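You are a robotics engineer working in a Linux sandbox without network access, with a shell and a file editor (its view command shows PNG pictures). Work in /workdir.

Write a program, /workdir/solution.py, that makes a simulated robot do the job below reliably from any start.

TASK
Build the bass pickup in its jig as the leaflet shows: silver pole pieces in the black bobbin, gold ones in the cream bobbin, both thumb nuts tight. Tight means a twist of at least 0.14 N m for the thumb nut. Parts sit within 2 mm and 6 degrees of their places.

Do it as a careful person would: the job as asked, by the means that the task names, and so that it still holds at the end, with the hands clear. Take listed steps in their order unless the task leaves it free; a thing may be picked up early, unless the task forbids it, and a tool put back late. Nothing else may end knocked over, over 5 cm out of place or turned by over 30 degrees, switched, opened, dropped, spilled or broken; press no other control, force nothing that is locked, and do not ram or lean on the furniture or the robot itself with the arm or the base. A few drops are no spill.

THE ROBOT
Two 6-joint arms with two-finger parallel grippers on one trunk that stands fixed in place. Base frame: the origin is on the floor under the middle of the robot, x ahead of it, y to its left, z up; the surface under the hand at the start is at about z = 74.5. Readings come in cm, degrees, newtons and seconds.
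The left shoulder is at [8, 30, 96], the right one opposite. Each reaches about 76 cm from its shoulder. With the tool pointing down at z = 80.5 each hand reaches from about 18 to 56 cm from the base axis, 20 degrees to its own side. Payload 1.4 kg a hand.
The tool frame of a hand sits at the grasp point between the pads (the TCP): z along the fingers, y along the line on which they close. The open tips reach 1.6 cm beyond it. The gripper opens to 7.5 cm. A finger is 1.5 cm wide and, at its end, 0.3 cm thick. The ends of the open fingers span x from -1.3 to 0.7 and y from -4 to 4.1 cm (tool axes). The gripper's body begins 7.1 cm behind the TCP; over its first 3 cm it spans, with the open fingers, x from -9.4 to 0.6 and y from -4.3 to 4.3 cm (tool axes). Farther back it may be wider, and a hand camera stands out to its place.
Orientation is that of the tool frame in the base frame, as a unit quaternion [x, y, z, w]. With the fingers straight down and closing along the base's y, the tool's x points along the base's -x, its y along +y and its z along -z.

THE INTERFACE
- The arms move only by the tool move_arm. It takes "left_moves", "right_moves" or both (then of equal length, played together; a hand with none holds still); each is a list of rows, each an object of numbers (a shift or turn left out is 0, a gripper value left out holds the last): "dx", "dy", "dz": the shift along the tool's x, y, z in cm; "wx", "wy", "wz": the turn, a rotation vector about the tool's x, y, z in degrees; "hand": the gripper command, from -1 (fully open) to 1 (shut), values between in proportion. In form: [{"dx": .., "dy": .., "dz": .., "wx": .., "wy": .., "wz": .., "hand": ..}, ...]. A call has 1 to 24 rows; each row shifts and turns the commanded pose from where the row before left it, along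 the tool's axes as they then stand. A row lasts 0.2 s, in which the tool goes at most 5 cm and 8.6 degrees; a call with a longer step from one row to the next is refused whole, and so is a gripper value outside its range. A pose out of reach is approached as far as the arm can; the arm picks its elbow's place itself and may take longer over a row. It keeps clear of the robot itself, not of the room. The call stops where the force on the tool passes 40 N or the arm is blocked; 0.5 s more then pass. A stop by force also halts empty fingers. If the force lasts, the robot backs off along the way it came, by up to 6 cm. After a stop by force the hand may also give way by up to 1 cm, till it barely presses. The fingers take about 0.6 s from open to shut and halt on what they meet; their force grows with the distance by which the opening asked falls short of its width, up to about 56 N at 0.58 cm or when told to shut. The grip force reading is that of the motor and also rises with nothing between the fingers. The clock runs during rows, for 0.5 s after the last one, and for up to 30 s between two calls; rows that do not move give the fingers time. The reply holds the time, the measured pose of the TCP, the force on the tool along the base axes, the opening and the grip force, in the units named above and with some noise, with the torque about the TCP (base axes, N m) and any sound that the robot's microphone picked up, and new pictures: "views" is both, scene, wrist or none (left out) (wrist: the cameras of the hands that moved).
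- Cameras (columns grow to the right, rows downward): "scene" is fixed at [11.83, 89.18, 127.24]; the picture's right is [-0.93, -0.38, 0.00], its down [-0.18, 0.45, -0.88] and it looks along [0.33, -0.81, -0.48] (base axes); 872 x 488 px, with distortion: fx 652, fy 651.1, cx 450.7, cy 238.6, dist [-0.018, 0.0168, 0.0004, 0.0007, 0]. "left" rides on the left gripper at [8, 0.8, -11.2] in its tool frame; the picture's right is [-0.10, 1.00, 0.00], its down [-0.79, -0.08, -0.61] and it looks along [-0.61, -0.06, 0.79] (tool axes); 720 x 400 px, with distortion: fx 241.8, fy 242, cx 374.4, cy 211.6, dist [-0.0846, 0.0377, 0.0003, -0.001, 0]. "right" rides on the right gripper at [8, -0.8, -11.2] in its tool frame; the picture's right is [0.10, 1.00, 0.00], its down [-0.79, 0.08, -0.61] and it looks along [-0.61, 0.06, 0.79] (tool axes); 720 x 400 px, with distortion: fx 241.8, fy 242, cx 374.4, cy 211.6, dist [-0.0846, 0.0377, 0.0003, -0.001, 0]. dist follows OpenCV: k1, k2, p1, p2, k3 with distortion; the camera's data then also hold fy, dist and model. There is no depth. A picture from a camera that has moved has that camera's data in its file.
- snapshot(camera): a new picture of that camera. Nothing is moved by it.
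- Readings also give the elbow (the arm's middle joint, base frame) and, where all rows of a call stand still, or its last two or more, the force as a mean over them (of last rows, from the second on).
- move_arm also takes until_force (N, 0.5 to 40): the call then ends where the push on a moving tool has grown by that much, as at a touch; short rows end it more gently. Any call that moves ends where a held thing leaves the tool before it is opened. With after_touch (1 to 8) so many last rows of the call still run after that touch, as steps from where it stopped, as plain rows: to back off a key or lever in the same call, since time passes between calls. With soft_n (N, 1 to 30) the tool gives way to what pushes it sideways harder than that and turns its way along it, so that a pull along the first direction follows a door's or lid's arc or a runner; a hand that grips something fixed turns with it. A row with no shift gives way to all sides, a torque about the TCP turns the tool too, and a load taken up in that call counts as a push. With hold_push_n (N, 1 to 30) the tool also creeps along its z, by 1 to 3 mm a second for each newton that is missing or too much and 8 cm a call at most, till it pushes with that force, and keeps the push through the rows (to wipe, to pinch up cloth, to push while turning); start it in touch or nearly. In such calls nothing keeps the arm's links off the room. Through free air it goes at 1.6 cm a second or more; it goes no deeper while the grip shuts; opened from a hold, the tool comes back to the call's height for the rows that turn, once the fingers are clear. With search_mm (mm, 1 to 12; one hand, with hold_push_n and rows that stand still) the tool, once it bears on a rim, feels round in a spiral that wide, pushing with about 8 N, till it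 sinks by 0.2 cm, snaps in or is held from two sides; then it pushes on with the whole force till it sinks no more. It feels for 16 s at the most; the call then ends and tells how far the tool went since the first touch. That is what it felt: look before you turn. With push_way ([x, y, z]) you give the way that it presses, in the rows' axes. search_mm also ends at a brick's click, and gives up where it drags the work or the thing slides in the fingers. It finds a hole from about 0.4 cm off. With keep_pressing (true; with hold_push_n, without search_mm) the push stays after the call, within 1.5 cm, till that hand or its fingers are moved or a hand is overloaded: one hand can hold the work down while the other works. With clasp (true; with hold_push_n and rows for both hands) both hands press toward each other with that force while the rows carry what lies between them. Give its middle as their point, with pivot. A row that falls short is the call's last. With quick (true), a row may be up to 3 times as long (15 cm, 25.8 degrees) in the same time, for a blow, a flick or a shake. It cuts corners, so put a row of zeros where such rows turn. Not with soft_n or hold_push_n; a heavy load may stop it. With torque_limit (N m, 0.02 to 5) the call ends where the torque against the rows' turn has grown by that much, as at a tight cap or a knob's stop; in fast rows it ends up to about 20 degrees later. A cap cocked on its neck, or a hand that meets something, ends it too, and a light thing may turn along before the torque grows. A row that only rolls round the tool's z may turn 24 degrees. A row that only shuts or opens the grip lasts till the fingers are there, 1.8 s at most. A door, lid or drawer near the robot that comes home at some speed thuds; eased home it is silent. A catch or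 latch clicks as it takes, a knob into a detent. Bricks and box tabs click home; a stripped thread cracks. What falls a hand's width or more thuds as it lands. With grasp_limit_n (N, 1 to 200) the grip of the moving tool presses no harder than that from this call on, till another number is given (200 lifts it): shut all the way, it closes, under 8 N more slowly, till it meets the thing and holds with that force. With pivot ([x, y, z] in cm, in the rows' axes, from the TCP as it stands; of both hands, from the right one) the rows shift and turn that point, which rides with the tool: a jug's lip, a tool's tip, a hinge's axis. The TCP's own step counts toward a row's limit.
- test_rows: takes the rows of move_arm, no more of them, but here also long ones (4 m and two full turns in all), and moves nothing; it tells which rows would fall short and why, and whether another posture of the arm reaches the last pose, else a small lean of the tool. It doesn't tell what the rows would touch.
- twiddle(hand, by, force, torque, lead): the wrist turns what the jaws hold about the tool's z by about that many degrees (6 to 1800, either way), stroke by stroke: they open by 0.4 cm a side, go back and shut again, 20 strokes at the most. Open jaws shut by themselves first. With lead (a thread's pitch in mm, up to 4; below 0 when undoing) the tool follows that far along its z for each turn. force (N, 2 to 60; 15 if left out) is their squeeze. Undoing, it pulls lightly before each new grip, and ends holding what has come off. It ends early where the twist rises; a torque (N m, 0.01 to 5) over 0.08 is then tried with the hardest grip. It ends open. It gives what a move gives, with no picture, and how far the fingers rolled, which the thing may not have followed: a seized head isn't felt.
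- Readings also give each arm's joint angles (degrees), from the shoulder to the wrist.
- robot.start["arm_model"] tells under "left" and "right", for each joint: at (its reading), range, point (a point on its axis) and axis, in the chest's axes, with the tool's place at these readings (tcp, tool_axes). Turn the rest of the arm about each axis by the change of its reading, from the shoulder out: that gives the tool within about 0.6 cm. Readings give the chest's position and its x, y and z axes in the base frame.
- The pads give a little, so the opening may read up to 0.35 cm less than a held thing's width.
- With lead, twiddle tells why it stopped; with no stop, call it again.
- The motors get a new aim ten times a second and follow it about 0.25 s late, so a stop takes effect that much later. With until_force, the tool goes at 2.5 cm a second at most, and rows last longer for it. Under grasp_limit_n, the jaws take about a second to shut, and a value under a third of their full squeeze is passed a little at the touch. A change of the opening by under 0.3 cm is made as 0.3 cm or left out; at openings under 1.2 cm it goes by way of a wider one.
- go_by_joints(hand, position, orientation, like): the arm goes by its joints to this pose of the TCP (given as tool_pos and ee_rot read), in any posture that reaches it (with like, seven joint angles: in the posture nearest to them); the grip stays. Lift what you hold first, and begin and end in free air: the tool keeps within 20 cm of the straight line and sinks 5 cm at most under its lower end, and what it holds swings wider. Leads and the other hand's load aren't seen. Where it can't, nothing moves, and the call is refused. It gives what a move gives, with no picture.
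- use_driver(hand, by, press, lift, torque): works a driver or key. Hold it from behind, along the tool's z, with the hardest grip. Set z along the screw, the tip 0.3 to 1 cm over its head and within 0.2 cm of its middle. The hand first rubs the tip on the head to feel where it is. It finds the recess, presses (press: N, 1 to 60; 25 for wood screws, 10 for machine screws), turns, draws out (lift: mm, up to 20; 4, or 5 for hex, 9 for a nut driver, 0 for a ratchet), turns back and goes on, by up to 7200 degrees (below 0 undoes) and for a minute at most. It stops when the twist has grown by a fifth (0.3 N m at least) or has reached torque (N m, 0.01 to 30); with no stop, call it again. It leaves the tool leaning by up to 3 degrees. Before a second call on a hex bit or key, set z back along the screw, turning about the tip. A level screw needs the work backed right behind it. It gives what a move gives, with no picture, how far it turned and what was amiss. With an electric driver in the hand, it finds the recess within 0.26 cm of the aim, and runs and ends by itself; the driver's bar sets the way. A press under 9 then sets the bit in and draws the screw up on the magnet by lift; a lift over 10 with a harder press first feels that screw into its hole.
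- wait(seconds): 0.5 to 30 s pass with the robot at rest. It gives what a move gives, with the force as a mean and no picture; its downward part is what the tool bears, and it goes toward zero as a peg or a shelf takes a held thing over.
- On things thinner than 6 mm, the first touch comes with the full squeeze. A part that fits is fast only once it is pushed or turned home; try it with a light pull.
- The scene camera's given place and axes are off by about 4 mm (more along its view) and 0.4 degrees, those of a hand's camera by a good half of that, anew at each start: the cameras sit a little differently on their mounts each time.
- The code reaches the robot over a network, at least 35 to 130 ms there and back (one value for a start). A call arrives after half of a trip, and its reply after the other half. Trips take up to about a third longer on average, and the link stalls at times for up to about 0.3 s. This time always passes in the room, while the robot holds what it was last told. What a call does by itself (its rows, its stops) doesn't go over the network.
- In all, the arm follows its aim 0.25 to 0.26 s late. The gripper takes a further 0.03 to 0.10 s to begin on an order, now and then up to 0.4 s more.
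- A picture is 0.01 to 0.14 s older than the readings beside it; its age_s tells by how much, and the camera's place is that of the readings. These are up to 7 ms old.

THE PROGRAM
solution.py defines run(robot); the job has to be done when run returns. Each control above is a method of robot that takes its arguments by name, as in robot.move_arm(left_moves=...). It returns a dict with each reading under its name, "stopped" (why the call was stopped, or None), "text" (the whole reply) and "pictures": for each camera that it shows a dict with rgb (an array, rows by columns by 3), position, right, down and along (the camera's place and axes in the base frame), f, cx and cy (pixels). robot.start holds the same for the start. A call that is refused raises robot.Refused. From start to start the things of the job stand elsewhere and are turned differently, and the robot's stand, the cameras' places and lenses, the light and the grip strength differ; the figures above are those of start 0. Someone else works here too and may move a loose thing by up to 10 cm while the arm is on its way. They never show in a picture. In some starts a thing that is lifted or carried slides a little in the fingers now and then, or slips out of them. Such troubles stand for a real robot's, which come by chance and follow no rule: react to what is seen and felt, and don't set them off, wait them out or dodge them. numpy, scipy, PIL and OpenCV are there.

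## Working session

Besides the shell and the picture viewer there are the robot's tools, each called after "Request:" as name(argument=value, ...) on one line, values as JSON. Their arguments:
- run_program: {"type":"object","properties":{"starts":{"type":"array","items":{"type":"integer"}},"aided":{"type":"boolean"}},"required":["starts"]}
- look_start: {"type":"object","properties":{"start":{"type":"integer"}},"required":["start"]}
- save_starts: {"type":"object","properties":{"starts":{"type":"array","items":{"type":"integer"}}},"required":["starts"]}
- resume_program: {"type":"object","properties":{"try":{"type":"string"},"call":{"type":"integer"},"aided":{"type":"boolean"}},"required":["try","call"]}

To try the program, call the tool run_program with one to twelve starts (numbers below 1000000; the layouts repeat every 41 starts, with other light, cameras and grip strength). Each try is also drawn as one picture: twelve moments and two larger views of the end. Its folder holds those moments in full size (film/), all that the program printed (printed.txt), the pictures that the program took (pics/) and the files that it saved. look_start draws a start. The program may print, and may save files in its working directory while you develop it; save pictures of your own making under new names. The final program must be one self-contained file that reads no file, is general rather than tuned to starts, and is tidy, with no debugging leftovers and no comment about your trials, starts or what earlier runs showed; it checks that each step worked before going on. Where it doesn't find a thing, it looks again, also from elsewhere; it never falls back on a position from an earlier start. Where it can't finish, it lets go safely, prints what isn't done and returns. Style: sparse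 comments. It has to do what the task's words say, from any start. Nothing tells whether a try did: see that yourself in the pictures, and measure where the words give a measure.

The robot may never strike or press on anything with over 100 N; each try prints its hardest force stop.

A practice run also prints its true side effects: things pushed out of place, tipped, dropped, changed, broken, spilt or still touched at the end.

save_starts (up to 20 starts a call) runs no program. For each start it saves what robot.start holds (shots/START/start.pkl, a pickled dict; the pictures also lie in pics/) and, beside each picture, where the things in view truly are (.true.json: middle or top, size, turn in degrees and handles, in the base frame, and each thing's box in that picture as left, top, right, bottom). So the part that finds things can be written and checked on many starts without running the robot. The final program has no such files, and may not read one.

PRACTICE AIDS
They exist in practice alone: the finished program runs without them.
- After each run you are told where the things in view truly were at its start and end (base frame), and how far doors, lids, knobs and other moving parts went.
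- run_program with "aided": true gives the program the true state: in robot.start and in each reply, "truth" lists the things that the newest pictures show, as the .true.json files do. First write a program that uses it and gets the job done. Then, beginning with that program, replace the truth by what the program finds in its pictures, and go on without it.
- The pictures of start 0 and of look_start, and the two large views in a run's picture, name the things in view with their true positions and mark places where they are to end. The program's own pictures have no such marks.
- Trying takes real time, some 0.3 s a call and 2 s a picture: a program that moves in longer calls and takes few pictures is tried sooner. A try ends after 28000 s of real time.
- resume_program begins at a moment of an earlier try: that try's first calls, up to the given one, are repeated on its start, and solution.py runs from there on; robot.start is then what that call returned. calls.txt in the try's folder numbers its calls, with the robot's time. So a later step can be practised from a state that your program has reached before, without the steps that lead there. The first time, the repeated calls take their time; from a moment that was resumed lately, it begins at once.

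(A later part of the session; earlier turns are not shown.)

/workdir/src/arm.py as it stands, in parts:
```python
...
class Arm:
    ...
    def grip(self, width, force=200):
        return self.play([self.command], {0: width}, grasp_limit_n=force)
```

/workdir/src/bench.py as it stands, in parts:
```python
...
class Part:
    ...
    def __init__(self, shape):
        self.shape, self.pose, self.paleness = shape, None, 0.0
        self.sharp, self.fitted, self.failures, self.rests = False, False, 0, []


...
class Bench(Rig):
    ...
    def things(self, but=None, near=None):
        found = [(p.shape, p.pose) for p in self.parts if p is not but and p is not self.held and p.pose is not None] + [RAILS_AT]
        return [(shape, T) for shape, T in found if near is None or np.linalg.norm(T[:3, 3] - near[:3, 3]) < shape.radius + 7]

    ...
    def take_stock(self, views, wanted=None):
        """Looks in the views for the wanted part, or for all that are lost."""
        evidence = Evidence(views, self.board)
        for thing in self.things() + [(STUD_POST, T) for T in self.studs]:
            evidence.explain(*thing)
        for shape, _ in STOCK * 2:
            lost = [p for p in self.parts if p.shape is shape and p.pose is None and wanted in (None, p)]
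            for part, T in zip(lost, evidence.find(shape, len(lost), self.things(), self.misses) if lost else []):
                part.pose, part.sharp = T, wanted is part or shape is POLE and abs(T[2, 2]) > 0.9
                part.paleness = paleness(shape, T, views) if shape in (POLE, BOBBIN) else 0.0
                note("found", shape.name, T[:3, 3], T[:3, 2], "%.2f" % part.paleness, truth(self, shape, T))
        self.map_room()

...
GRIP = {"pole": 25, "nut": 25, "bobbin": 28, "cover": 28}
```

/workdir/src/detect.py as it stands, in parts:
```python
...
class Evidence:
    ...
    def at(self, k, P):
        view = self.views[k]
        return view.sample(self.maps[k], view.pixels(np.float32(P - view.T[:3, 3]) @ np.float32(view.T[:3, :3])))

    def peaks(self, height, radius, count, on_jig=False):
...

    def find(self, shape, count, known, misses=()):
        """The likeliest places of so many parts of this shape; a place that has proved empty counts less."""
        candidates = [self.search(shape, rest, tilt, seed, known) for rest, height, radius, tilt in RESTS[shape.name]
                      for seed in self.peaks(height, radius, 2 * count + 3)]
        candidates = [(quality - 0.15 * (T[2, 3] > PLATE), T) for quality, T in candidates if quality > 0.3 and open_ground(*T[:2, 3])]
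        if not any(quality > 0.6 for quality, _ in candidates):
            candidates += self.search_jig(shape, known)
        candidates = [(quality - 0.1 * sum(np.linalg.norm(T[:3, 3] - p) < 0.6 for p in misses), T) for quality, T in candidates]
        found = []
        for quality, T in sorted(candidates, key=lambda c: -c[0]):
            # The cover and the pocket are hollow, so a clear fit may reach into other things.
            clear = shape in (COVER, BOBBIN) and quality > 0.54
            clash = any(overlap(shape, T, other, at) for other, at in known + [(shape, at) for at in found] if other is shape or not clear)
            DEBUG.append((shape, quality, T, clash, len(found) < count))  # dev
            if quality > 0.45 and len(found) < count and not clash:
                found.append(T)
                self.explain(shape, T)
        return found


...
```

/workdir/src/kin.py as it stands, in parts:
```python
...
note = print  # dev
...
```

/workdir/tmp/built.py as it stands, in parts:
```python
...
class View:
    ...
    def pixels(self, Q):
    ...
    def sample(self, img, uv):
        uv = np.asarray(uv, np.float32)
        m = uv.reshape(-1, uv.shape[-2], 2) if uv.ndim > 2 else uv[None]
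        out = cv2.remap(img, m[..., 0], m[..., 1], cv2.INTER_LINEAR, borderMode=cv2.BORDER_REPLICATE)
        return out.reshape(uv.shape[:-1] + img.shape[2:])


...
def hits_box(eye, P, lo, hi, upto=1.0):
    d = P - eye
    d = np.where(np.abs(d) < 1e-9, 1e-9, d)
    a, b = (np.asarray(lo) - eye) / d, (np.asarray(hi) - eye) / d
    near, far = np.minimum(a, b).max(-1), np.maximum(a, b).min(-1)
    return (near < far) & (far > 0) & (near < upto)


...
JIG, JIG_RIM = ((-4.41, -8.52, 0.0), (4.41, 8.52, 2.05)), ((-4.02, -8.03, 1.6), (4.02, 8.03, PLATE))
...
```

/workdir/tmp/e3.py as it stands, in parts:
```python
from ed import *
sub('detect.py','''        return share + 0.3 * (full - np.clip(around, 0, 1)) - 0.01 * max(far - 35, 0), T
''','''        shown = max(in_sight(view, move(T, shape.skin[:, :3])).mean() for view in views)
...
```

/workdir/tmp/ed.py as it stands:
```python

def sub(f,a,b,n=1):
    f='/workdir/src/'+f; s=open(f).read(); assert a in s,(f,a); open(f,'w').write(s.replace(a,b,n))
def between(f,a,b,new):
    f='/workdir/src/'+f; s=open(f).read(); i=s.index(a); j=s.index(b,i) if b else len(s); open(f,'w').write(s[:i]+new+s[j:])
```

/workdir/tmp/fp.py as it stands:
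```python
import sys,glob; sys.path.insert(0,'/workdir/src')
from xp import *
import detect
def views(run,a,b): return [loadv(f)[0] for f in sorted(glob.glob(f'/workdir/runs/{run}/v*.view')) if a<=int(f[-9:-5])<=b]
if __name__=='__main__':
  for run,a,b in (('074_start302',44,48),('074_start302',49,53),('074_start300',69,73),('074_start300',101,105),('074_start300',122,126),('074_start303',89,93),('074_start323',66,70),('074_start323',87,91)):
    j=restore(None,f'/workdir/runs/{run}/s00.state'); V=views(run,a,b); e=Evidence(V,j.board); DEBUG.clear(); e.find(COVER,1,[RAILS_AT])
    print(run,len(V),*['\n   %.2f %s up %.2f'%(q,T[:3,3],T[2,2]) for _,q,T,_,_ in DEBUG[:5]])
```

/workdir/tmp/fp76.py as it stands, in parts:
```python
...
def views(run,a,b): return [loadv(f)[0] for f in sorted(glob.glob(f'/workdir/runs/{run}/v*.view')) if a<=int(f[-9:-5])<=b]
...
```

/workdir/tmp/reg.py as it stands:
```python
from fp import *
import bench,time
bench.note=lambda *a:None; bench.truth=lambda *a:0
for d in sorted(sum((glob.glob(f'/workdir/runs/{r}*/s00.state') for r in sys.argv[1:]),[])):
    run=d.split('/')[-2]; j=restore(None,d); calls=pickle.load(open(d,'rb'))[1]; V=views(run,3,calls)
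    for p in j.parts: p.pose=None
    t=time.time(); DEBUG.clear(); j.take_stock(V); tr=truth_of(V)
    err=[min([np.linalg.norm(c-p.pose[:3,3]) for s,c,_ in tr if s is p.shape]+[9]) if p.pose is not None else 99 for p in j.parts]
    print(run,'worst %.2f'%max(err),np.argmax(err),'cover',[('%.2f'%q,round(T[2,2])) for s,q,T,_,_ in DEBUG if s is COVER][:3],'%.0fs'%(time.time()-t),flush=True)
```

```bash
cd /workdir/src; sed -n 130,440p bench.py; grep -n -A12 "def hits_box" *.py; grep -n "^JIG\|^BOARD\|JIG_RIM =" *.py
```

```text
    def hardness(self, grasps, at):
        """What the easiest grasp of a part at this pose costs, with the arm, the tool's pose and the grasp's number."""
        options = []
        for arm in self.arms.values():
            cost, T = reach_costs(arm, self.room, grasps, at)
            k = np.argmin(cost + grasps.costs)
            options.append((min(cost[k] + grasps.costs[k], HOPELESS), arm, T[k], k))
        return min(options, key=lambda option: option[0])

    def pushes(self, shape, at):
        """The pushes that the arms can give a part at this pose: their costs, the new poses, and each one's arm, path and kind."""
        found = []
        # A corner in a hole presses the part down, and felt then holds it fast.
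        for in_hole in (False, True)[:1 + int(support(*at[:2, 3]) < 0)]:
            frames, poses, risks = slides(self.room, shape, at, in_hole)
            fingers, efforts = PUSHERS[in_hole]
            for arm, line in ((arm, line) for arm in self.arms.values() for line in np.flatnonzero(np.isfinite(risks).any(1))):
                T = frames[line] @ fingers[:, None]
                on = T[:, 0, :2, 2] @ unit(at[:2, 3] - arm.shoulder) > 0.65 * np.linalg.norm(T[:, 0, :2, 2], axis=1)
                if on.any():
                    T, cost = T[on], np.maximum.accumulate(arm.strain(T[on][:, ::2]), 1) + efforts[on, None]
                    on = cost < np.inf
                    cost[on] += self.room.crowding(T[:, ::2][on], 0.0, 0.0)
                    cost = risks[line] + 0.3 * np.maximum.accumulate(cost, 1).repeat(2, 1)[:, 1:]
                    kind = np.r_[frames[line, 0, :2, 0], in_hole]
                    found += [(cost[:, k].min(), poses[line, k], (arm, raised(T[cost[:, k].argmin(), :k + 1], -0.45 * in_hole), poses[line, k], kind))
                              for k in np.flatnonzero(cost.min(0) < np.inf)]
        return found

    def remoteness(self, T):
        """A rough measure of how hard flat parts are to bring within reach: best is near, pointing at a shoulder and not behind the board."""
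        out = T[..., None, :2, 3] - [arm.shoulder for arm in self.arms.values()]
        far = (np.linalg.norm(out, axis=-1) + 3 * np.abs(unit(out) @ T[..., :2, :1])[..., 0]).min(-1)
        x, y = T[..., 0, 3], T[..., 1, 3]
        return 0.7 * (far.clip(60, None) + (x > 10) * (support(x, y) < 0) * np.maximum(36 - np.abs(y), 0))

    def plan_push(self, part):
        """Looks some pushes ahead for a way to where a flat part is easier to take. Gives the first push."""
        grasps, beam, seen, plans = ROUGH_GRASPS[part.shape.name], [(0.0, part.pose, None)], [], []
        failed = [kind for place, kind in self.pushed if np.linalg.norm(place - part.pose[:3, 3]) < 1.5]
        for depth in range(10):
            seen += [at for _, at, _ in beam]
            options = [(cost + 1 + more + 4 * sum(first is None and np.linalg.norm(push[3] - kind) < 0.6 for kind in failed), end, first or push)
                       for cost, at, first in beam for more, end, push in self.pushes(part.shape, at)]
            ends = np.array([end for _, end, _ in options] + seen)
            marks = np.c_[ends[:, :2, 3], 3 * np.linalg.matrix_power(ends[:, :2, :2], 2)[:, 0]]
            costs = np.array([cost for cost, _, _ in options] + [-np.inf] * len(seen)) + self.remoteness(ends)
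            chosen = np.array([k for k in distinct(marks, np.argsort(costs), 1.0, 150) if k < len(options)])
            if not len(chosen):
                break
            hard = np.array([self.hardness(grasps, ends[k])[0] for k in chosen])
            plans += [(h >= HOPELESS, costs[k] + h, options[k][2]) for k, h in zip(chosen, hard)]
            beam = [options[k] for k in distinct(marks, chosen[np.argsort(costs[chosen] + hard)], 2.5, 6)]
            note("   beam", len(options), "%.1f %.1f" % ((costs[chosen] + hard).min(), hard.min()), *[np.r_[T[:2, 3], (rotvec(T[:3, :3])[2] + 90) % 180 - 90].round() for _, T, _ in beam])
            if hard.min() < (3 if depth < 2 else HOPELESS):
                break
        return min(plans, key=lambda plan: plan[:2])[2] if plans else None

    def plan_nudge(self, part):
        """A stroke of the shut fingers that sweeps a round part out of a tight place."""
        shape, at, options = part.shape, part.pose, []
        yaw, lean, lane = lattice(range(-90, 91, 15), (10, 25, 40, 48), np.arange(-0.9, 1, 0.15)).T
        level, lead = move(at, shape.points)[:, 2].min(), shape.radius + 1.2
        for heading, length in lattice(range(0, 360, 30), (4, 7, 12)):
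            way, steps = hinge(2, heading, (*at[:2, 3], level + 0.15)), np.arange(length + 1) - lead
            poses = hinge(2, 0 * steps, np.outer(np.maximum(steps + shape.radius, 0), way[:3, 0])) @ at
            if self.room.gaps(poses, shape.points / 2, [0])[0].min() < 0 or support(*poses[-1, :2, 3]) < level - 1:
                continue
            fingers = hinge(2, yaw - heading, np.outer(lane, [0, 1, 0])) @ hinge(1, -lean, 0) @ frame(DOWN) @ frame(None, -FINGER_CORNER)
            T = way @ hinge(2, 0 * steps, np.outer(steps, [1, 0, 0])) @ fingers[:, None]
            bite = -shape.distance(placed((inv(at) @ T[:, :5]).reshape(-1, 4, 4), TIP_POINTS)).min(-1).reshape(len(T), -1)
            T, bite = (x[(bite[:, 0] < -0.4) & (bite.max(1) > 0.1)] for x in (T, bite.max(1)))
            cost = self.room.crowding(T, 0.0, 0.0).max(1) - 10 * np.minimum(bite, 0.35) + 0.1 * length + self.chance.random()
            if np.isfinite(cost).any():
                cost += self.hardness(ROUGH_GRASPS[shape.name], poses[-1])[0]
                for arm in self.arms.values():
                    total = cost + arm.strain(T[:, [0, -1]]).max(1)
                    options += [(total.min(), (arm, T[total.argmin()], poses[-1], np.r_[way[:2, 0], 0]))] * int(total.min() < np.inf)
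        return min(options, key=lambda option: option[0])[1] if options else None

    def push(self, part, arm, path, end, kind):
        self.pushed.append((part.pose[:3, 3], kind))
        self.use(arm.hand)
        self.map_room()
        self.travel(arm, raised(path[0], 2.4), opening=0.0)
        for height in (1.3, 0.9, 0.0):
            arm.look()
            arm.line(raised(path[0], height), 0.7, free=height > 0)
        note("  push from", twist(arm.pose, path[0]), arm.q, truth(self, part.shape, part.pose))
        arm.follow([arm.joints_for(shifted(a, twist(b, a) * k / 3)) for a, b in zip(path, path[1:]) for k in (1, 2, 3)], free=False)
        note("  push to", twist(arm.pose, path[-1]), arm.q, truth(self, part.shape, end))
        start, part.pose, part.sharp = part.pose, end, False
        arm.line(frame(None, 0.5 * unit((path[0] - path[-1])[:3, 3]) + (0, 0, 2.5)) @ arm.pose, 0.7)
        self.map_room()
        way = (start - end)[:3, 3] * [1, 1, 0]
        self.look_for(part, [np.r_[end[:2, 3], 0.5] + share * way for share in (0.5, 1.0) if np.linalg.norm(way) > 8])

    def ease(self, part, stuck):
        """Moves a part that cannot be taken well to a better place. Tells whether it could."""
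        self.map_room(part)
        grasps, slants = self.righting(part)
        grasps = grasps if len(slants) and part.shape is not NUT else ROUGH_GRASPS[part.shape.name]
        flat = part.shape in (BOBBIN, COVER) and not len(slants) and part.pose[2, 3] < PLATE
        cost, arm, T, k = self.hardness(grasps, part.pose)
        note("rough", part.shape.name, part.pose[:3, 3], arm.hand, "%.1f" % cost, arm.joints_for(T), grasps.widths[k], grasps.poses[k][:3, 3])
        push = self.plan_push(part) if flat and (cost > 11.5 or stuck) else None
        if part.shape in (POLE, NUT) and cost >= HOPELESS:
            push = self.plan_nudge(part)
        if push:
            note("push", part.shape.name, part.pose[:3, 3], "yaw %.0f" % ((rotvec(part.pose[:3, :3])[2] + 90) % 180 - 90), *(push and (push[0].hand, push[2][:3, 3], "%.0f" % ((rotvec(push[2][:3, :3])[2] + 90) % 180 - 90), push[1][0][2, :3], push[1][0][:2, 3], (push[1][-1] - push[1][0])[:2, 3], push[3][2]) or ()))
            self.push(part, *push)
        elif cost < HOPELESS:
            self.pick(part, arm, T, grasps, k)
            self.set_down()
        return push is not None or cost < HOPELESS

    def righting(self, part):
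        """For a part that lies the wrong way up, its grasps and the slants from which it falls the right way when let go."""
        shape, up = part.shape, part.pose[2, 2]
        if shape in (BOBBIN, COVER) and abs(up) < 0.5:
            part.pose = max(part.pose @ GRASPS[shape.name].alike, key=lambda T: T[2, 0] + 0.1 * unit(T[:3, 3]) @ T[:3, 2])
            return FACE_GRASPS[shape.name], SPINS[::3] @ frame(rot([0, -45, 0]))
        if shape is COVER and up < 0:
            return UNDER_GRASPS, SPINS[::2] @ frame(rot([63, 0, 0]))
        if shape is NUT and up < -0.5:
            return GRASPS["nut"], SPINS[::3] @ frame(rot([0, 115, 0]))
        return GRASPS[shape.name], []

    def route(self, part, goal):
        """The first leg of a part's best way to its goal: the grasp's cost, the arm, its pose, the grasps, the one to use, and where to go."""
        shape, halfway, (grasps, slants) = part.shape, (part.pose[:3, 3] + goal[:3, 3]) / 2, self.righting(part)
        self.map_room(part)

        def costs(at, **options):
            return np.array([reach_costs(arm, self.room, grasps, at, **options)[0] for arm in self.arms.values()])

        start = costs(part.pose) + grasps.costs + [[0.3 * (hand not in self.busy)] for hand in HANDS]
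        start += self.chance.random(start.shape) * min(part.failures, 3)
        topple = len(slants) > 0
        if topple:
            targets = self.rests(part, halfway, slants)
            total = start + [costs(at, flattest=0.15) for at in targets]
        else:
            end = costs(goal, steep=28 if shape in (POLE, NUT) else 3) + np.where(grasps.exits.any(1) | (shape is not BOBBIN), 0, np.inf)
            # A nut that is poised on its knurl may tip unseen as it is gripped, so it is better laid down first.
            targets, total = [goal], (start + end)[None] + 6 * (shape is NUT and part.pose[2, 2] < 0.11)
        if not topple and total.min() > REGRASP + 1:
            ways = {NUT: [np.eye(4), *SPINS[::3] @ frame(NUT_LYING)], POLE: [np.eye(4), *SPINS[:18:3] @ frame(LYING)]}.get(shape, SPINS[:18:3])
            rests = self.rests(part, halfway, ways)
            there = np.array([costs(at) for at in rests])
            stay = np.array([REGRASP * (1 + 2 * sum(np.allclose(at, old) for old in part.rests)) for at in rests])
            last = (there + end + grasps.costs).min((1, 2)) + stay
            more = np.array([((c + there + grasps.costs).min((1, 2)) + last).min() for c in there]) + stay
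            targets, total = targets + rests, np.r_[total, start + there + np.minimum(last, more)[:, None, None]]
        leg, hand, k = np.unravel_index(total.argmin(), total.shape)
        arm = self.arms[HANDS[hand]]
        note("route", shape.name, part.pose[:3, 3], arm.hand, "cost %.1f direct %.1f start %.1f" % (total.min(), total[0].min(), start[hand, k]), "to", targets[leg][:3, 3], targets[leg][:3, 2], "G", rotvec(DOWN @ grasps.poses[k][:3, :3]).round(), grasps.poses[k][:3, 3])
        cost = start[hand, k] if np.isfinite(total.min()) else np.inf
        return cost, arm, reach_costs(arm, self.room, grasps, part.pose)[1][k], grasps, k, targets[leg]

    def pick(self, part, arm, T, grasps, number):
        self.use(arm.hand)
        self.map_room(part)
        grasp, self.alike = inv(part.pose) @ T, grasps.alike
        width, self.exit = grasps.widths[number], frame(None, grasps.exits[number])
        in_holes = grasps.exits[number].any()
        spare = 0.65 if in_holes else next((s for s in (1.8, 1.4, 1.0) if self.room.gaps(T, finger_points(width + s), [1])[0] > 0), 0.8)
        self.map_room()
        self.travel(arm, backed(T @ self.exit, 2.0 if in_holes else part.shape.size[2] / 2 + 2.5), opening=width + spare)
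        stops, views = [grasp @ self.exit] * int(in_holes) + [grasp], []
        for k in range(8):
            views.append(arm.look())
            if not self.refit(part, views[-1:], 0.3 if k else 0.6):
                self.give_up(part, arm, "is not where it was")
            off = twist(part.pose @ stops[0], arm.pose)
            note("  off", off, arm.q)
            if np.linalg.norm(off[3:5]) < 0.17 + 0.03 * k and abs(off[5]) < 0.11 + 0.03 * k + 0.2 * (len(stops) - 1):
                stops.pop(0)
                if not stops:
                    break
            if k == 7 or arm.line(part.pose @ stops[0], 1.0):
                self.give_up(part, arm, "cannot be reached")
        if part.shape is POLE:
            before, part.paleness = part.paleness, (part.paleness + 2 * paleness(part.shape, part.pose, views)) / 3
            note("  paleness %.2f -> %.2f" % (before, part.paleness))
            self.check_colour(part, before, arm)
        if in_holes:
            arm.sink(FINGER_CORNER, move(arm.pose, FINGER_CORNER)[2] - 0.25)
        arm.grip(0, GRIP[part.shape.name])
        note("  closed", arm.width, width)
        by_wall = in_holes and width < 2.5
        if not (0.25 if by_wall else width - 0.45) < arm.width < width + 0.3:
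            self.misses.append(part.pose[:3, 3])
            arm.grip(width + spare)
            self.give_up(part, arm, "was missed by the fingers")
        view = arm.look()
        if part.shape in (POLE, NUT):
            T = squared(inv(view.tool) @ part.pose, (0, 0, 1.05))
            part.pose = view.tool @ frame(T[:3, :3], T[:3, 3] * [1, 0, 1])
        elif by_wall:
            part.pose = view.tool @ squared(inv(view.tool) @ part.pose, FINGER_CORNER)
        self.refit(part, [view], 0.3)
        self.held, self.holder, self.in_hand, self.held_width = part, arm, inv(view.tool) @ part.pose, arm.width
        note("  in hand", self.in_hand[:3, 3], self.in_hand[:3, 2])
        self.map_room()
        self.check(arm.line(backed(arm.pose, 2.5), 1.0))

    def give_up(self, part, arm, why):
        part.sharp = False
        if arm:
            self.withdraw(arm)
        raise Trouble(f"the {part.shape.name} {why}")

    def check_colour(self, part, before, arm=None):
        if part.paleness * self.shade < 0 <= before * self.shade:
            if arm:
                self.withdraw(arm)
            raise Trouble(f"the {part.shape.name} is of the other colour")

    def check(self, stopped=None):
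        """Makes sure that the part is still in the hand."""
        if self.holder.width < self.held_width - 0.4 or stopped:
            raise Trouble(stopped or "the part slipped out")

    def see_held(self):
        """Measures where the part sits in the fingers; how far it is from the camera cannot be seen."""
        arm, shape = self.holder, self.held.shape
        view = arm.look()
        T = view.tool @ self.in_hand
        sight, others = unit(T[:3, 3] - view.T[:3, 3]), self.things(near=T)
        spread = spread_in(view.tool[:3, :3], (0.7, 1.0 if shape in (POLE, NUT) else 3.0, 0.7), (0, 0, 0))
        spread[3:, 3:] = 0.12 ** 2 * (np.eye(3) - 0.97 * np.outer(sight, sight))
        fits = [fit_part(shape, T, spread, [view], 0.3, others)]
        fits += [fit_part(shape, T, spread, [view], 0.1, others), fit_part(shape, T, 6 * spread, [view], 0.65, others)]
        T = fits[np.argmax([fit[2] - handicap for fit, handicap in zip(fits, (0, 0.03, 0.12))])][0]
        note("  held", shape.name, "shares", np.array([f[2] for f in fits]), twist(inv(view.tool) @ T, self.in_hand), view.agree, truth(self, shape, T))
        self.in_hand = inv(view.tool) @ T

    def carry(self, target, height):
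        """Brings the held part to this height over its target. Gives the pose that it is to take there."""
        arm, shape = self.holder, self.held.shape
        grasps = Grasps([(inv(self.in_hand), self.held_width, 0.0, None)], self.alike)
        cost, T = reach_costs(arm, self.room, grasps, target, spare=0.4, least=-0.25, flattest=0.05)
        note("carry cost", cost)
        if not np.isfinite(cost[0]):
            raise Trouble(f"the {shape.name} sits badly in the hand")
        self.travel(arm, raised(T[0], height), move(self.in_hand, shape.points))
        self.check()
        return T[0] @ self.in_hand

    def lower(self, pose):
        """Moves the held part onto this pose and lets go."""
        arm = self.holder
        for height in (0.6, -0.1):
            self.see_held()
            goal = raised(pose, height) @ inv(self.in_hand)
            self.check(arm.line(goal, 0.5, free=height > 0))
            note("  lower", twist(arm.pose, goal))
        self.release(pose)

    def release(self, pose):
        arm, part = self.holder, self.held
        arm.grip(self.held_width + 0.7)
        part.pose, part.sharp, self.held = pose, False, None
        self.withdraw(arm)
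        self.map_room()

    def withdraw(self, arm):
        out = arm.pose @ self.exit
        arm.follow([arm.joints_for(backed(out, height)) for height in (0, 0.6, 1.2, 1.9, 2.6)])

    def set_down(self):
        """Frees the hand: a part that is still held is put on a free spot just as it sits in the fingers."""
        arm, part = self.holder, self.held
        arm.grip(0, GRIP[part.shape.name])
        if arm.width > self.held_width - 0.4:
            arm.line(raised(arm.pose, 2.0))
            load = move(self.in_hand, part.shape.points)
            now = frame((arm.pose @ self.in_hand)[:3, :3]) @ inv(self.in_hand)
            low = min(move(now, load)[:, 2].min(), move(now, finger_points(arm.width))[:, 2].min() - 0.1)
            poses = np.array([raised(spot, -low) @ turn @ now for spot in self.spots(part, arm.pose[:3, 3]) for turn in SPINS])
            goal = poses[np.argmin(arm.strain(poses) + arm.strain(raised(poses, 3.0)) + self.room.crowding(raised(poses, 0.3), arm.width, 0.7))]
            self.travel(arm, raised(goal, 1.5), load)
            arm.look()
            arm.line(goal, 0.5, free=False)
        self.release(arm.pose @ self.in_hand)

    def fetch(self, part, goal):
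        """Ends with the part in a hand that can put it at its goal."""
        before = part.paleness
        for count in range(10):
            for _ in range(2):
                if not part.sharp:
                    self.look_for(part)
            self.check_colour(part, before)
            cost, *grasp, target = self.route(part, goal)
            stuck = count == 0 and part.failures % 3 == 2
            if cost > (4.5 if stuck else 9) and self.ease(part, stuck):
                continue
            if np.isinf(cost):
                self.give_up(part, None, "is out of the hands' reach")
            self.pick(part, *grasp)
            if target is goal:
                return
            part.rests.append(target)
            self.lower(self.carry(target, 1.5))
        raise Trouble(f"the {part.shape.name} cannot be taken the right way")


REGRASP, HOPELESS = 2.0, 14.0
GRIP = {"pole": 25, "nut": 25, "bobbin": 28, "cover": 28}
edges.py:63:def hits_box(eye, P, lo, hi, upto=1.0):
edges.py-64-    d = P - eye
edges.py-65-    d = np.where(np.abs(d) < 1e-9, 1e-9, d)
edges.py-66-    a, b = (np.asarray(lo) - eye) / d, (np.asarray(hi) - eye) / d
edges.py-67-    near, far = np.minimum(a, b).max(-1), np.maximum(a, b).min(-1)
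edges.py-68-    return (near < far) & (far > 0) & (near < upto)
edges.py-69-
edges.py-70-
edges.py-71-def greenness(c):
edges.py-72-    return (c[..., 1] - c[..., 0]) / (c[..., 1] + c[..., 0] + 12.0)
edges.py-73-
edges.py-74-
edges.py-75-def is_felt(c):
board.py:5:BOARD = ((-13.5, -31.0, TABLE), (13.5, 31.0, 0.0))
board.py:7:JIG, JIG_RIM = ((-4.41, -8.52, 0.0), (4.41, 8.52, 2.05)), ((-4.02, -8.03, 1.6), (4.02, 8.03, PLATE))
```

```bash
cd /workdir/tmp; cat > e1.py <<'E'
from ed import *
sub('detect.py','''        view = self.views[k]
        return view.sample(self.maps[k], view.pixels(np.float32(P - view.T[:3, 3]) @ np.float32(view.T[:3, :3])))
''','''        view, eye = self.views[k], self.views[k].T[:3, 3]
        seen = view.sample(self.maps[k], view.pixels(np.float32(P - eye) @ np.float32(view.T[:3, :3])))
        loose = seen[..., 0] > 0.1 * seen[..., 1]
        seen[loose] *= ~hits_box(eye, P[loose], *JIG, 0.99)[:, None]
        return seen
''')
sub('detect.py','''    def find(self, shape, count, known, misses=()):
''','''    def find(self, shape, count, known, misses, handled):
''')
sub('detect.py','''        if not any(quality > 0.6 for''','''        if handled and not any(quality > 0.6 for''')
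sub('bench.py','''        self.sharp, self.fitted, self.failures, self.rests = False, False, 0, []
''','''        self.sharp, self.handled, self.fitted, self.failures, self.rests = False, False, False, 0, []
''')
sub('bench.py','''            for part, T in zip(lost, evidence.find(shape, len(lost), self.things(), self.misses) if lost else []):
''','''            found = lost and evidence.find(shape, len(lost), self.things(), self.misses, any(p.handled for p in lost))
            for part, T in zip(lost, found):
''')
sub('bench.py','''        arm.grip(0, GRIP[part.shape.name])
        note("  closed"''','''        part.handled = True
        arm.grip(0, GRIP[part.shape.name])
        note("  closed"''')
E
python e1.py; cat f329.py; ls *.py | tr '\n' ' '; (timeout 550 python reg.py 071_start23 > a.txt 2>&1 & timeout 550 python reg.py 080_start > b.txt 2>&1; wait); cat a.txt b.txt
```

```text
from fp import *
import time
ims=[]
C=(('080_start329','s00',84,87,BOBBIN),('080_start329','s00',107,110,BOBBIN),('080_start329','s00',126,129,BOBBIN),('080_start329','s00',201,212,BOBBIN),('076_start308','s10',719,729,COVER),('076_start308','s10',740,840,COVER),('076_start314','s01',205,211,BOBBIN),('076_start314','s01',213,217,BOBBIN),('076_start314','s00',3,50,BOBBIN),('080_start330','s01',130,150,BOBBIN),('080_start333','s05',527,600,POLE),('080_start333','s05',763,850,POLE),('080_start336','s09',773,850,POLE),('080_start336','s08',636,650,POLE))
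for run,st,a,b,shape in C[int(sys.argv[1]):int(sys.argv[2])]:
    j=restore(None,f'/workdir/runs/{run}/{st}.state'); V=views(run,a,b); e=Evidence(V,j.board); DEBUG.clear()
    tr=[(c,t) for s,c,t in truth_of(V[-5:]) if s is shape]
    for p in j.parts:
        if p.shape is shape and not p.fitted and p.pose is not None and min(np.linalg.norm(c-p.pose[:3,3]) for s,c,t in truth_of(V) if s is shape)>.5: p.pose=None
    for th in j.things()+[(STUD_POST,T) for T in j.studs]: e.explain(*th)
    t=time.time(); e.find(shape,1,j.things())
    print(run,len(V),'%.0fs'%(time.time()-t),[(c,t) for s,c,t in truth_of(V) if s is shape and c[2]>2 and not any(p.fitted and np.linalg.norm(c-p.pose[:3,3])<.4 for p in j.parts)],*['\n   %.2f %s tilt %.0f %s'%(q,T[:3,3],np.degrees(np.arccos(T[2,2])),cl) for _,q,T,cl,_ in DEBUG[:3]])
a.py aimstat.py al.py ba.py be.py bm.py built.py cache.py col.py col2.py col3.py d.py det.py dragstat.py e1.py e2.py e3.py e4.py e5.py e6.py e7.py e8.py e9.py ed.py err.py err2.py f1.py f2.py f3.py f308.py f308b.py f314.py f329.py far.py far2.py far3.py felt.py fp.py fp76.py fr.py goal.py hard.py heldfit.py hn.py hy.py ih.py l29.py lag.py lag2.py mont2.py nutq.py nutt.py ov.py p.py p325.py p325b.py pl.py q.py r1.py r2.py r3.py reach.py reg.py reg76.py routes.py seat.py shirt.py shirt2.py side.py sv.py t1.py t2.py t_board.py t_fit.py t_kal.py tab.py tr.py tune.py ud.py up1.py vv.py wall.py wall2.py why.py Traceback (most recent call last):
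  File "/workdir/tmp/reg.py", line 7, in <module>
    t=time.time(); DEBUG.clear(); j.take_stock(V); tr=truth_of(V)
                                  ~~~~~~~~~~~~^^^
  File "/workdir/src/bench.py", line 66, in take_stock
    found = lost and evidence.find(shape, len(lost), self.things(), self.misses, any(p.handled for p in lost))
                                                                                 ~~~^^^^^^^^^^^^^^^^^^^^^^^^^
  File "/workdir/src/bench.py", line 66, in <genexpr>
    found = lost and evidence.find(shape, len(lost), self.things(), self.misses, any(p.handled for p in lost))
                                                                                     ^^^^^^^^^
AttributeError: 'Part' object has no attribute 'handled'
Traceback (most recent call last):
  File "/workdir/tmp/reg.py", line 7, in <module>
    t=time.time(); DEBUG.clear(); j.take_stock(V); tr=truth_of(V)
                                  ~~~~~~~~~~~~^^^
  File "/workdir/src/bench.py", line 66, in take_stock
    found = lost and evidence.find(shape, len(lost), self.things(), self.misses, any(p.handled for p in lost))
                                                                                 ~~~^^^^^^^^^^^^^^^^^^^^^^^^^
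  File "/workdir/src/bench.py", line 66, in <genexpr>
    found = lost and evidence.find(shape, len(lost), self.things(), self.misses, any(p.handled for p in lost))
                                                                                     ^^^^^^^^^
AttributeError: 'Part' object has no attribute 'handled'
```

```bash
cd /workdir/tmp; echo "
Part.handled=False" >> ../src/xp.py; sed -i 's/e.find(shape,1,j.things())/e.find(shape,1,j.things(),(),True)/' f329.py; (timeout 550 python reg.py 071_start23 > a.txt 2>&1 & timeout 550 python reg.py 080_start > b.txt 2>&1; wait); cat a.txt b.txt
```

```text
071_start230 worst 0.16 3 cover [('0.79', 1), ('0.76', 1), ('0.58', -1)] 58s
071_start233 worst 0.16 2 cover [('0.83', 1), ('0.82', 1), ('0.54', -1)] 61s
071_start235 worst 0.11 1 cover [('0.88', 1), ('0.59', -1), ('0.25', 0)] 56s
071_start236 worst 0.14 1 cover [('0.80', 1), ('0.50', -1), ('0.17', 0)] 55s
071_start237 worst 1.09 2 cover [('0.76', 1), ('0.48', -1), ('0.42', 0)] 55s
071_start238 worst 0.12 2 cover [('0.82', 1), ('0.64', -1), ('0.29', 0)] 59s
071_start239 worst 0.11 3 cover [('0.82', 1), ('0.59', -1)] 49s
080_start328 worst 0.09 1 cover [('0.83', 1), ('0.57', -1), ('0.28', 0)] 58s
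080_start329 worst 99.00 12 cover [('0.78', 1), ('0.61', -1), ('0.30', 0)] 66s
080_start330 worst 0.11 1 cover [('0.84', 1), ('0.59', -1), ('0.29', 0)] 59s
080_start332 worst 0.11 2 cover [('0.83', 1), ('0.82', 1), ('0.55', -1)] 57s
080_start333 worst 0.12 1 cover [('0.84', 1), ('0.64', 1), ('0.61', -1)] 57s
080_start336 worst 0.11 4 cover [('0.85', 1), ('0.54', -1), ('0.29', 0)] 59s
080_start339 worst 0.10 1 cover [('0.91', 1), ('0.90', 1), ('0.62', -1)] 58s
080_start343 worst 0.20 4 cover [('0.85', 1), ('0.57', -1), ('0.23', 0)] 55s
```

```bash
cd /workdir/tmp; (timeout 550 python f329.py 0 7 > a.txt 2>&1 & timeout 550 python f329.py 7 14 > b.txt 2>&1; wait); cat a.txt b.txt
```

```text
080_start329 2 14s [(array([1.48, 0.35, 3.3 ]), 0)] 
   0.85 [1.44 0.32 3.38] tilt 2 False 
   0.54 [ 1.67 -3.46  3.39] tilt 2 True
080_start329 2 19s [(array([1.48, 0.35, 3.3 ]), 0)] 
   0.88 [1.46 0.33 3.35] tilt 2 False 
   0.71 [ 1.58 -1.55  3.35] tilt 2 True 
   0.69 [ 1.64 -1.51  3.23] tilt 4 True
080_start329 2 18s [(array([1.48, 0.35, 3.3 ]), 0)] 
   0.85 [1.45 0.33 3.37] tilt 2 False 
   0.69 [ 1.58 -1.55  3.35] tilt 3 True
080_start329 6 42s [(array([ 1.2 , -1.48,  3.2 ]), 3)] 
   0.83 [ 1.18 -1.49  3.21] tilt 3 False 
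   0.79 [ 1.15 -1.5   3.23] tilt 5 True 
   0.55 [-15.65  30.57   0.2 ] tilt 90 True
076_start308 6 23s [(array([ 3.6, -4.4,  3.4]), 41)] 
   0.19 [0.87 0.33 3.34] tilt 0 True
076_start308 47 33s [(array([ 3.5, -4.9,  3.2]), 30)] 
   0.60 [ 3.43 -4.91  3.21] tilt 30 False 
   0.60 [ 3.43 -4.91  3.21] tilt 30 True 
   0.54 [ 3.44 -4.91  3.19] tilt 29 True
076_start314 4 35s [(array([-0.5,  5.2,  3.8]), 34)] 
   0.49 [-0.55  5.23  3.75] tilt 33 False 
   0.49 [-0.55  5.23  3.75] tilt 33 True 
   0.49 [-0.55  5.23  3.75] tilt 33 True
076_start314 3 26s [(array([-0.5,  5.2,  3.8]), 34)] 
   0.73 [ 1.21 -0.04  2.94] tilt 1 True 
   0.59 [-0.56  5.21  3.71] tilt 35 False 
   0.59 [-0.56  5.21  3.73] tilt 144 True
076_start314 22 53s [] 
   0.32 [ 11.11 -19.64   0.63] tilt 4 True
080_start330 9 47s [] 
   0.85 [ 1.22 -0.02  2.96] tilt 0 True 
   0.32 [ 12.54 -12.39   1.09] tilt 90 True
080_start333 32 4s [(array([-0.9, -5.8,  3.4]), 0)] 
   0.65 [-0.89 -5.77  3.4 ] tilt 3 False 
   0.42 [ 13.33 -10.43   0.43] tilt 87 True 
   0.31 [ 10.82 -10.5    1.14] tilt 0 True
080_start333 39 4s [(array([-0.9, -5.8,  3.4]), 0)] 
   0.35 [ -3.   -24.99   0.52] tilt 90 True 
   0.31 [ -3.12 -24.63   0.47] tilt 91 True
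080_start336 35 4s [(array([ 1.1, -0.1,  4.1]), 90)] 
   0.35 [4.93 2.76 0.44] tilt 90 False 
   0.33 [4.93 1.96 0.45] tilt 90 False 
   0.33 [ 4.85 -6.27  0.43] tilt 90 False
080_start336 8 2s [(array([ 1.1, -0.1,  4.1]), 90)] 
   0.40 [-5.87 10.92  0.83] tilt 83 False 
   0.37 [-8.34  2.21  0.45] tilt 90 True 
   0.33 [-7.78  1.95  1.1 ] tilt 0 True
```

```bash
cd /workdir/tmp; sed 's/^ims=\[\]/def _at(self,k,P):\n    v=self.views[k]; return v.sample(self.maps[k], v.pixels(np.float32(P - v.T[:3,3]) @ np.float32(v.T[:3, :3])))\nEvidence.at=_at/' f329.py > f329b.py; (timeout 550 python f329b.py 4 5 > a.txt 2>&1 & timeout 550 python f329b.py 11 12 > b.txt 2>&1; wait); cat a.txt b.txt
```

```text
076_start308 6 23s [(array([ 3.6, -4.4,  3.4]), 41)]
080_start333 39 4s [(array([-0.9, -5.8,  3.4]), 0)] 
   0.35 [ -3.   -24.99   0.52] tilt 90 True 
   0.31 [ -3.12 -24.63   0.47] tilt 91 True
```

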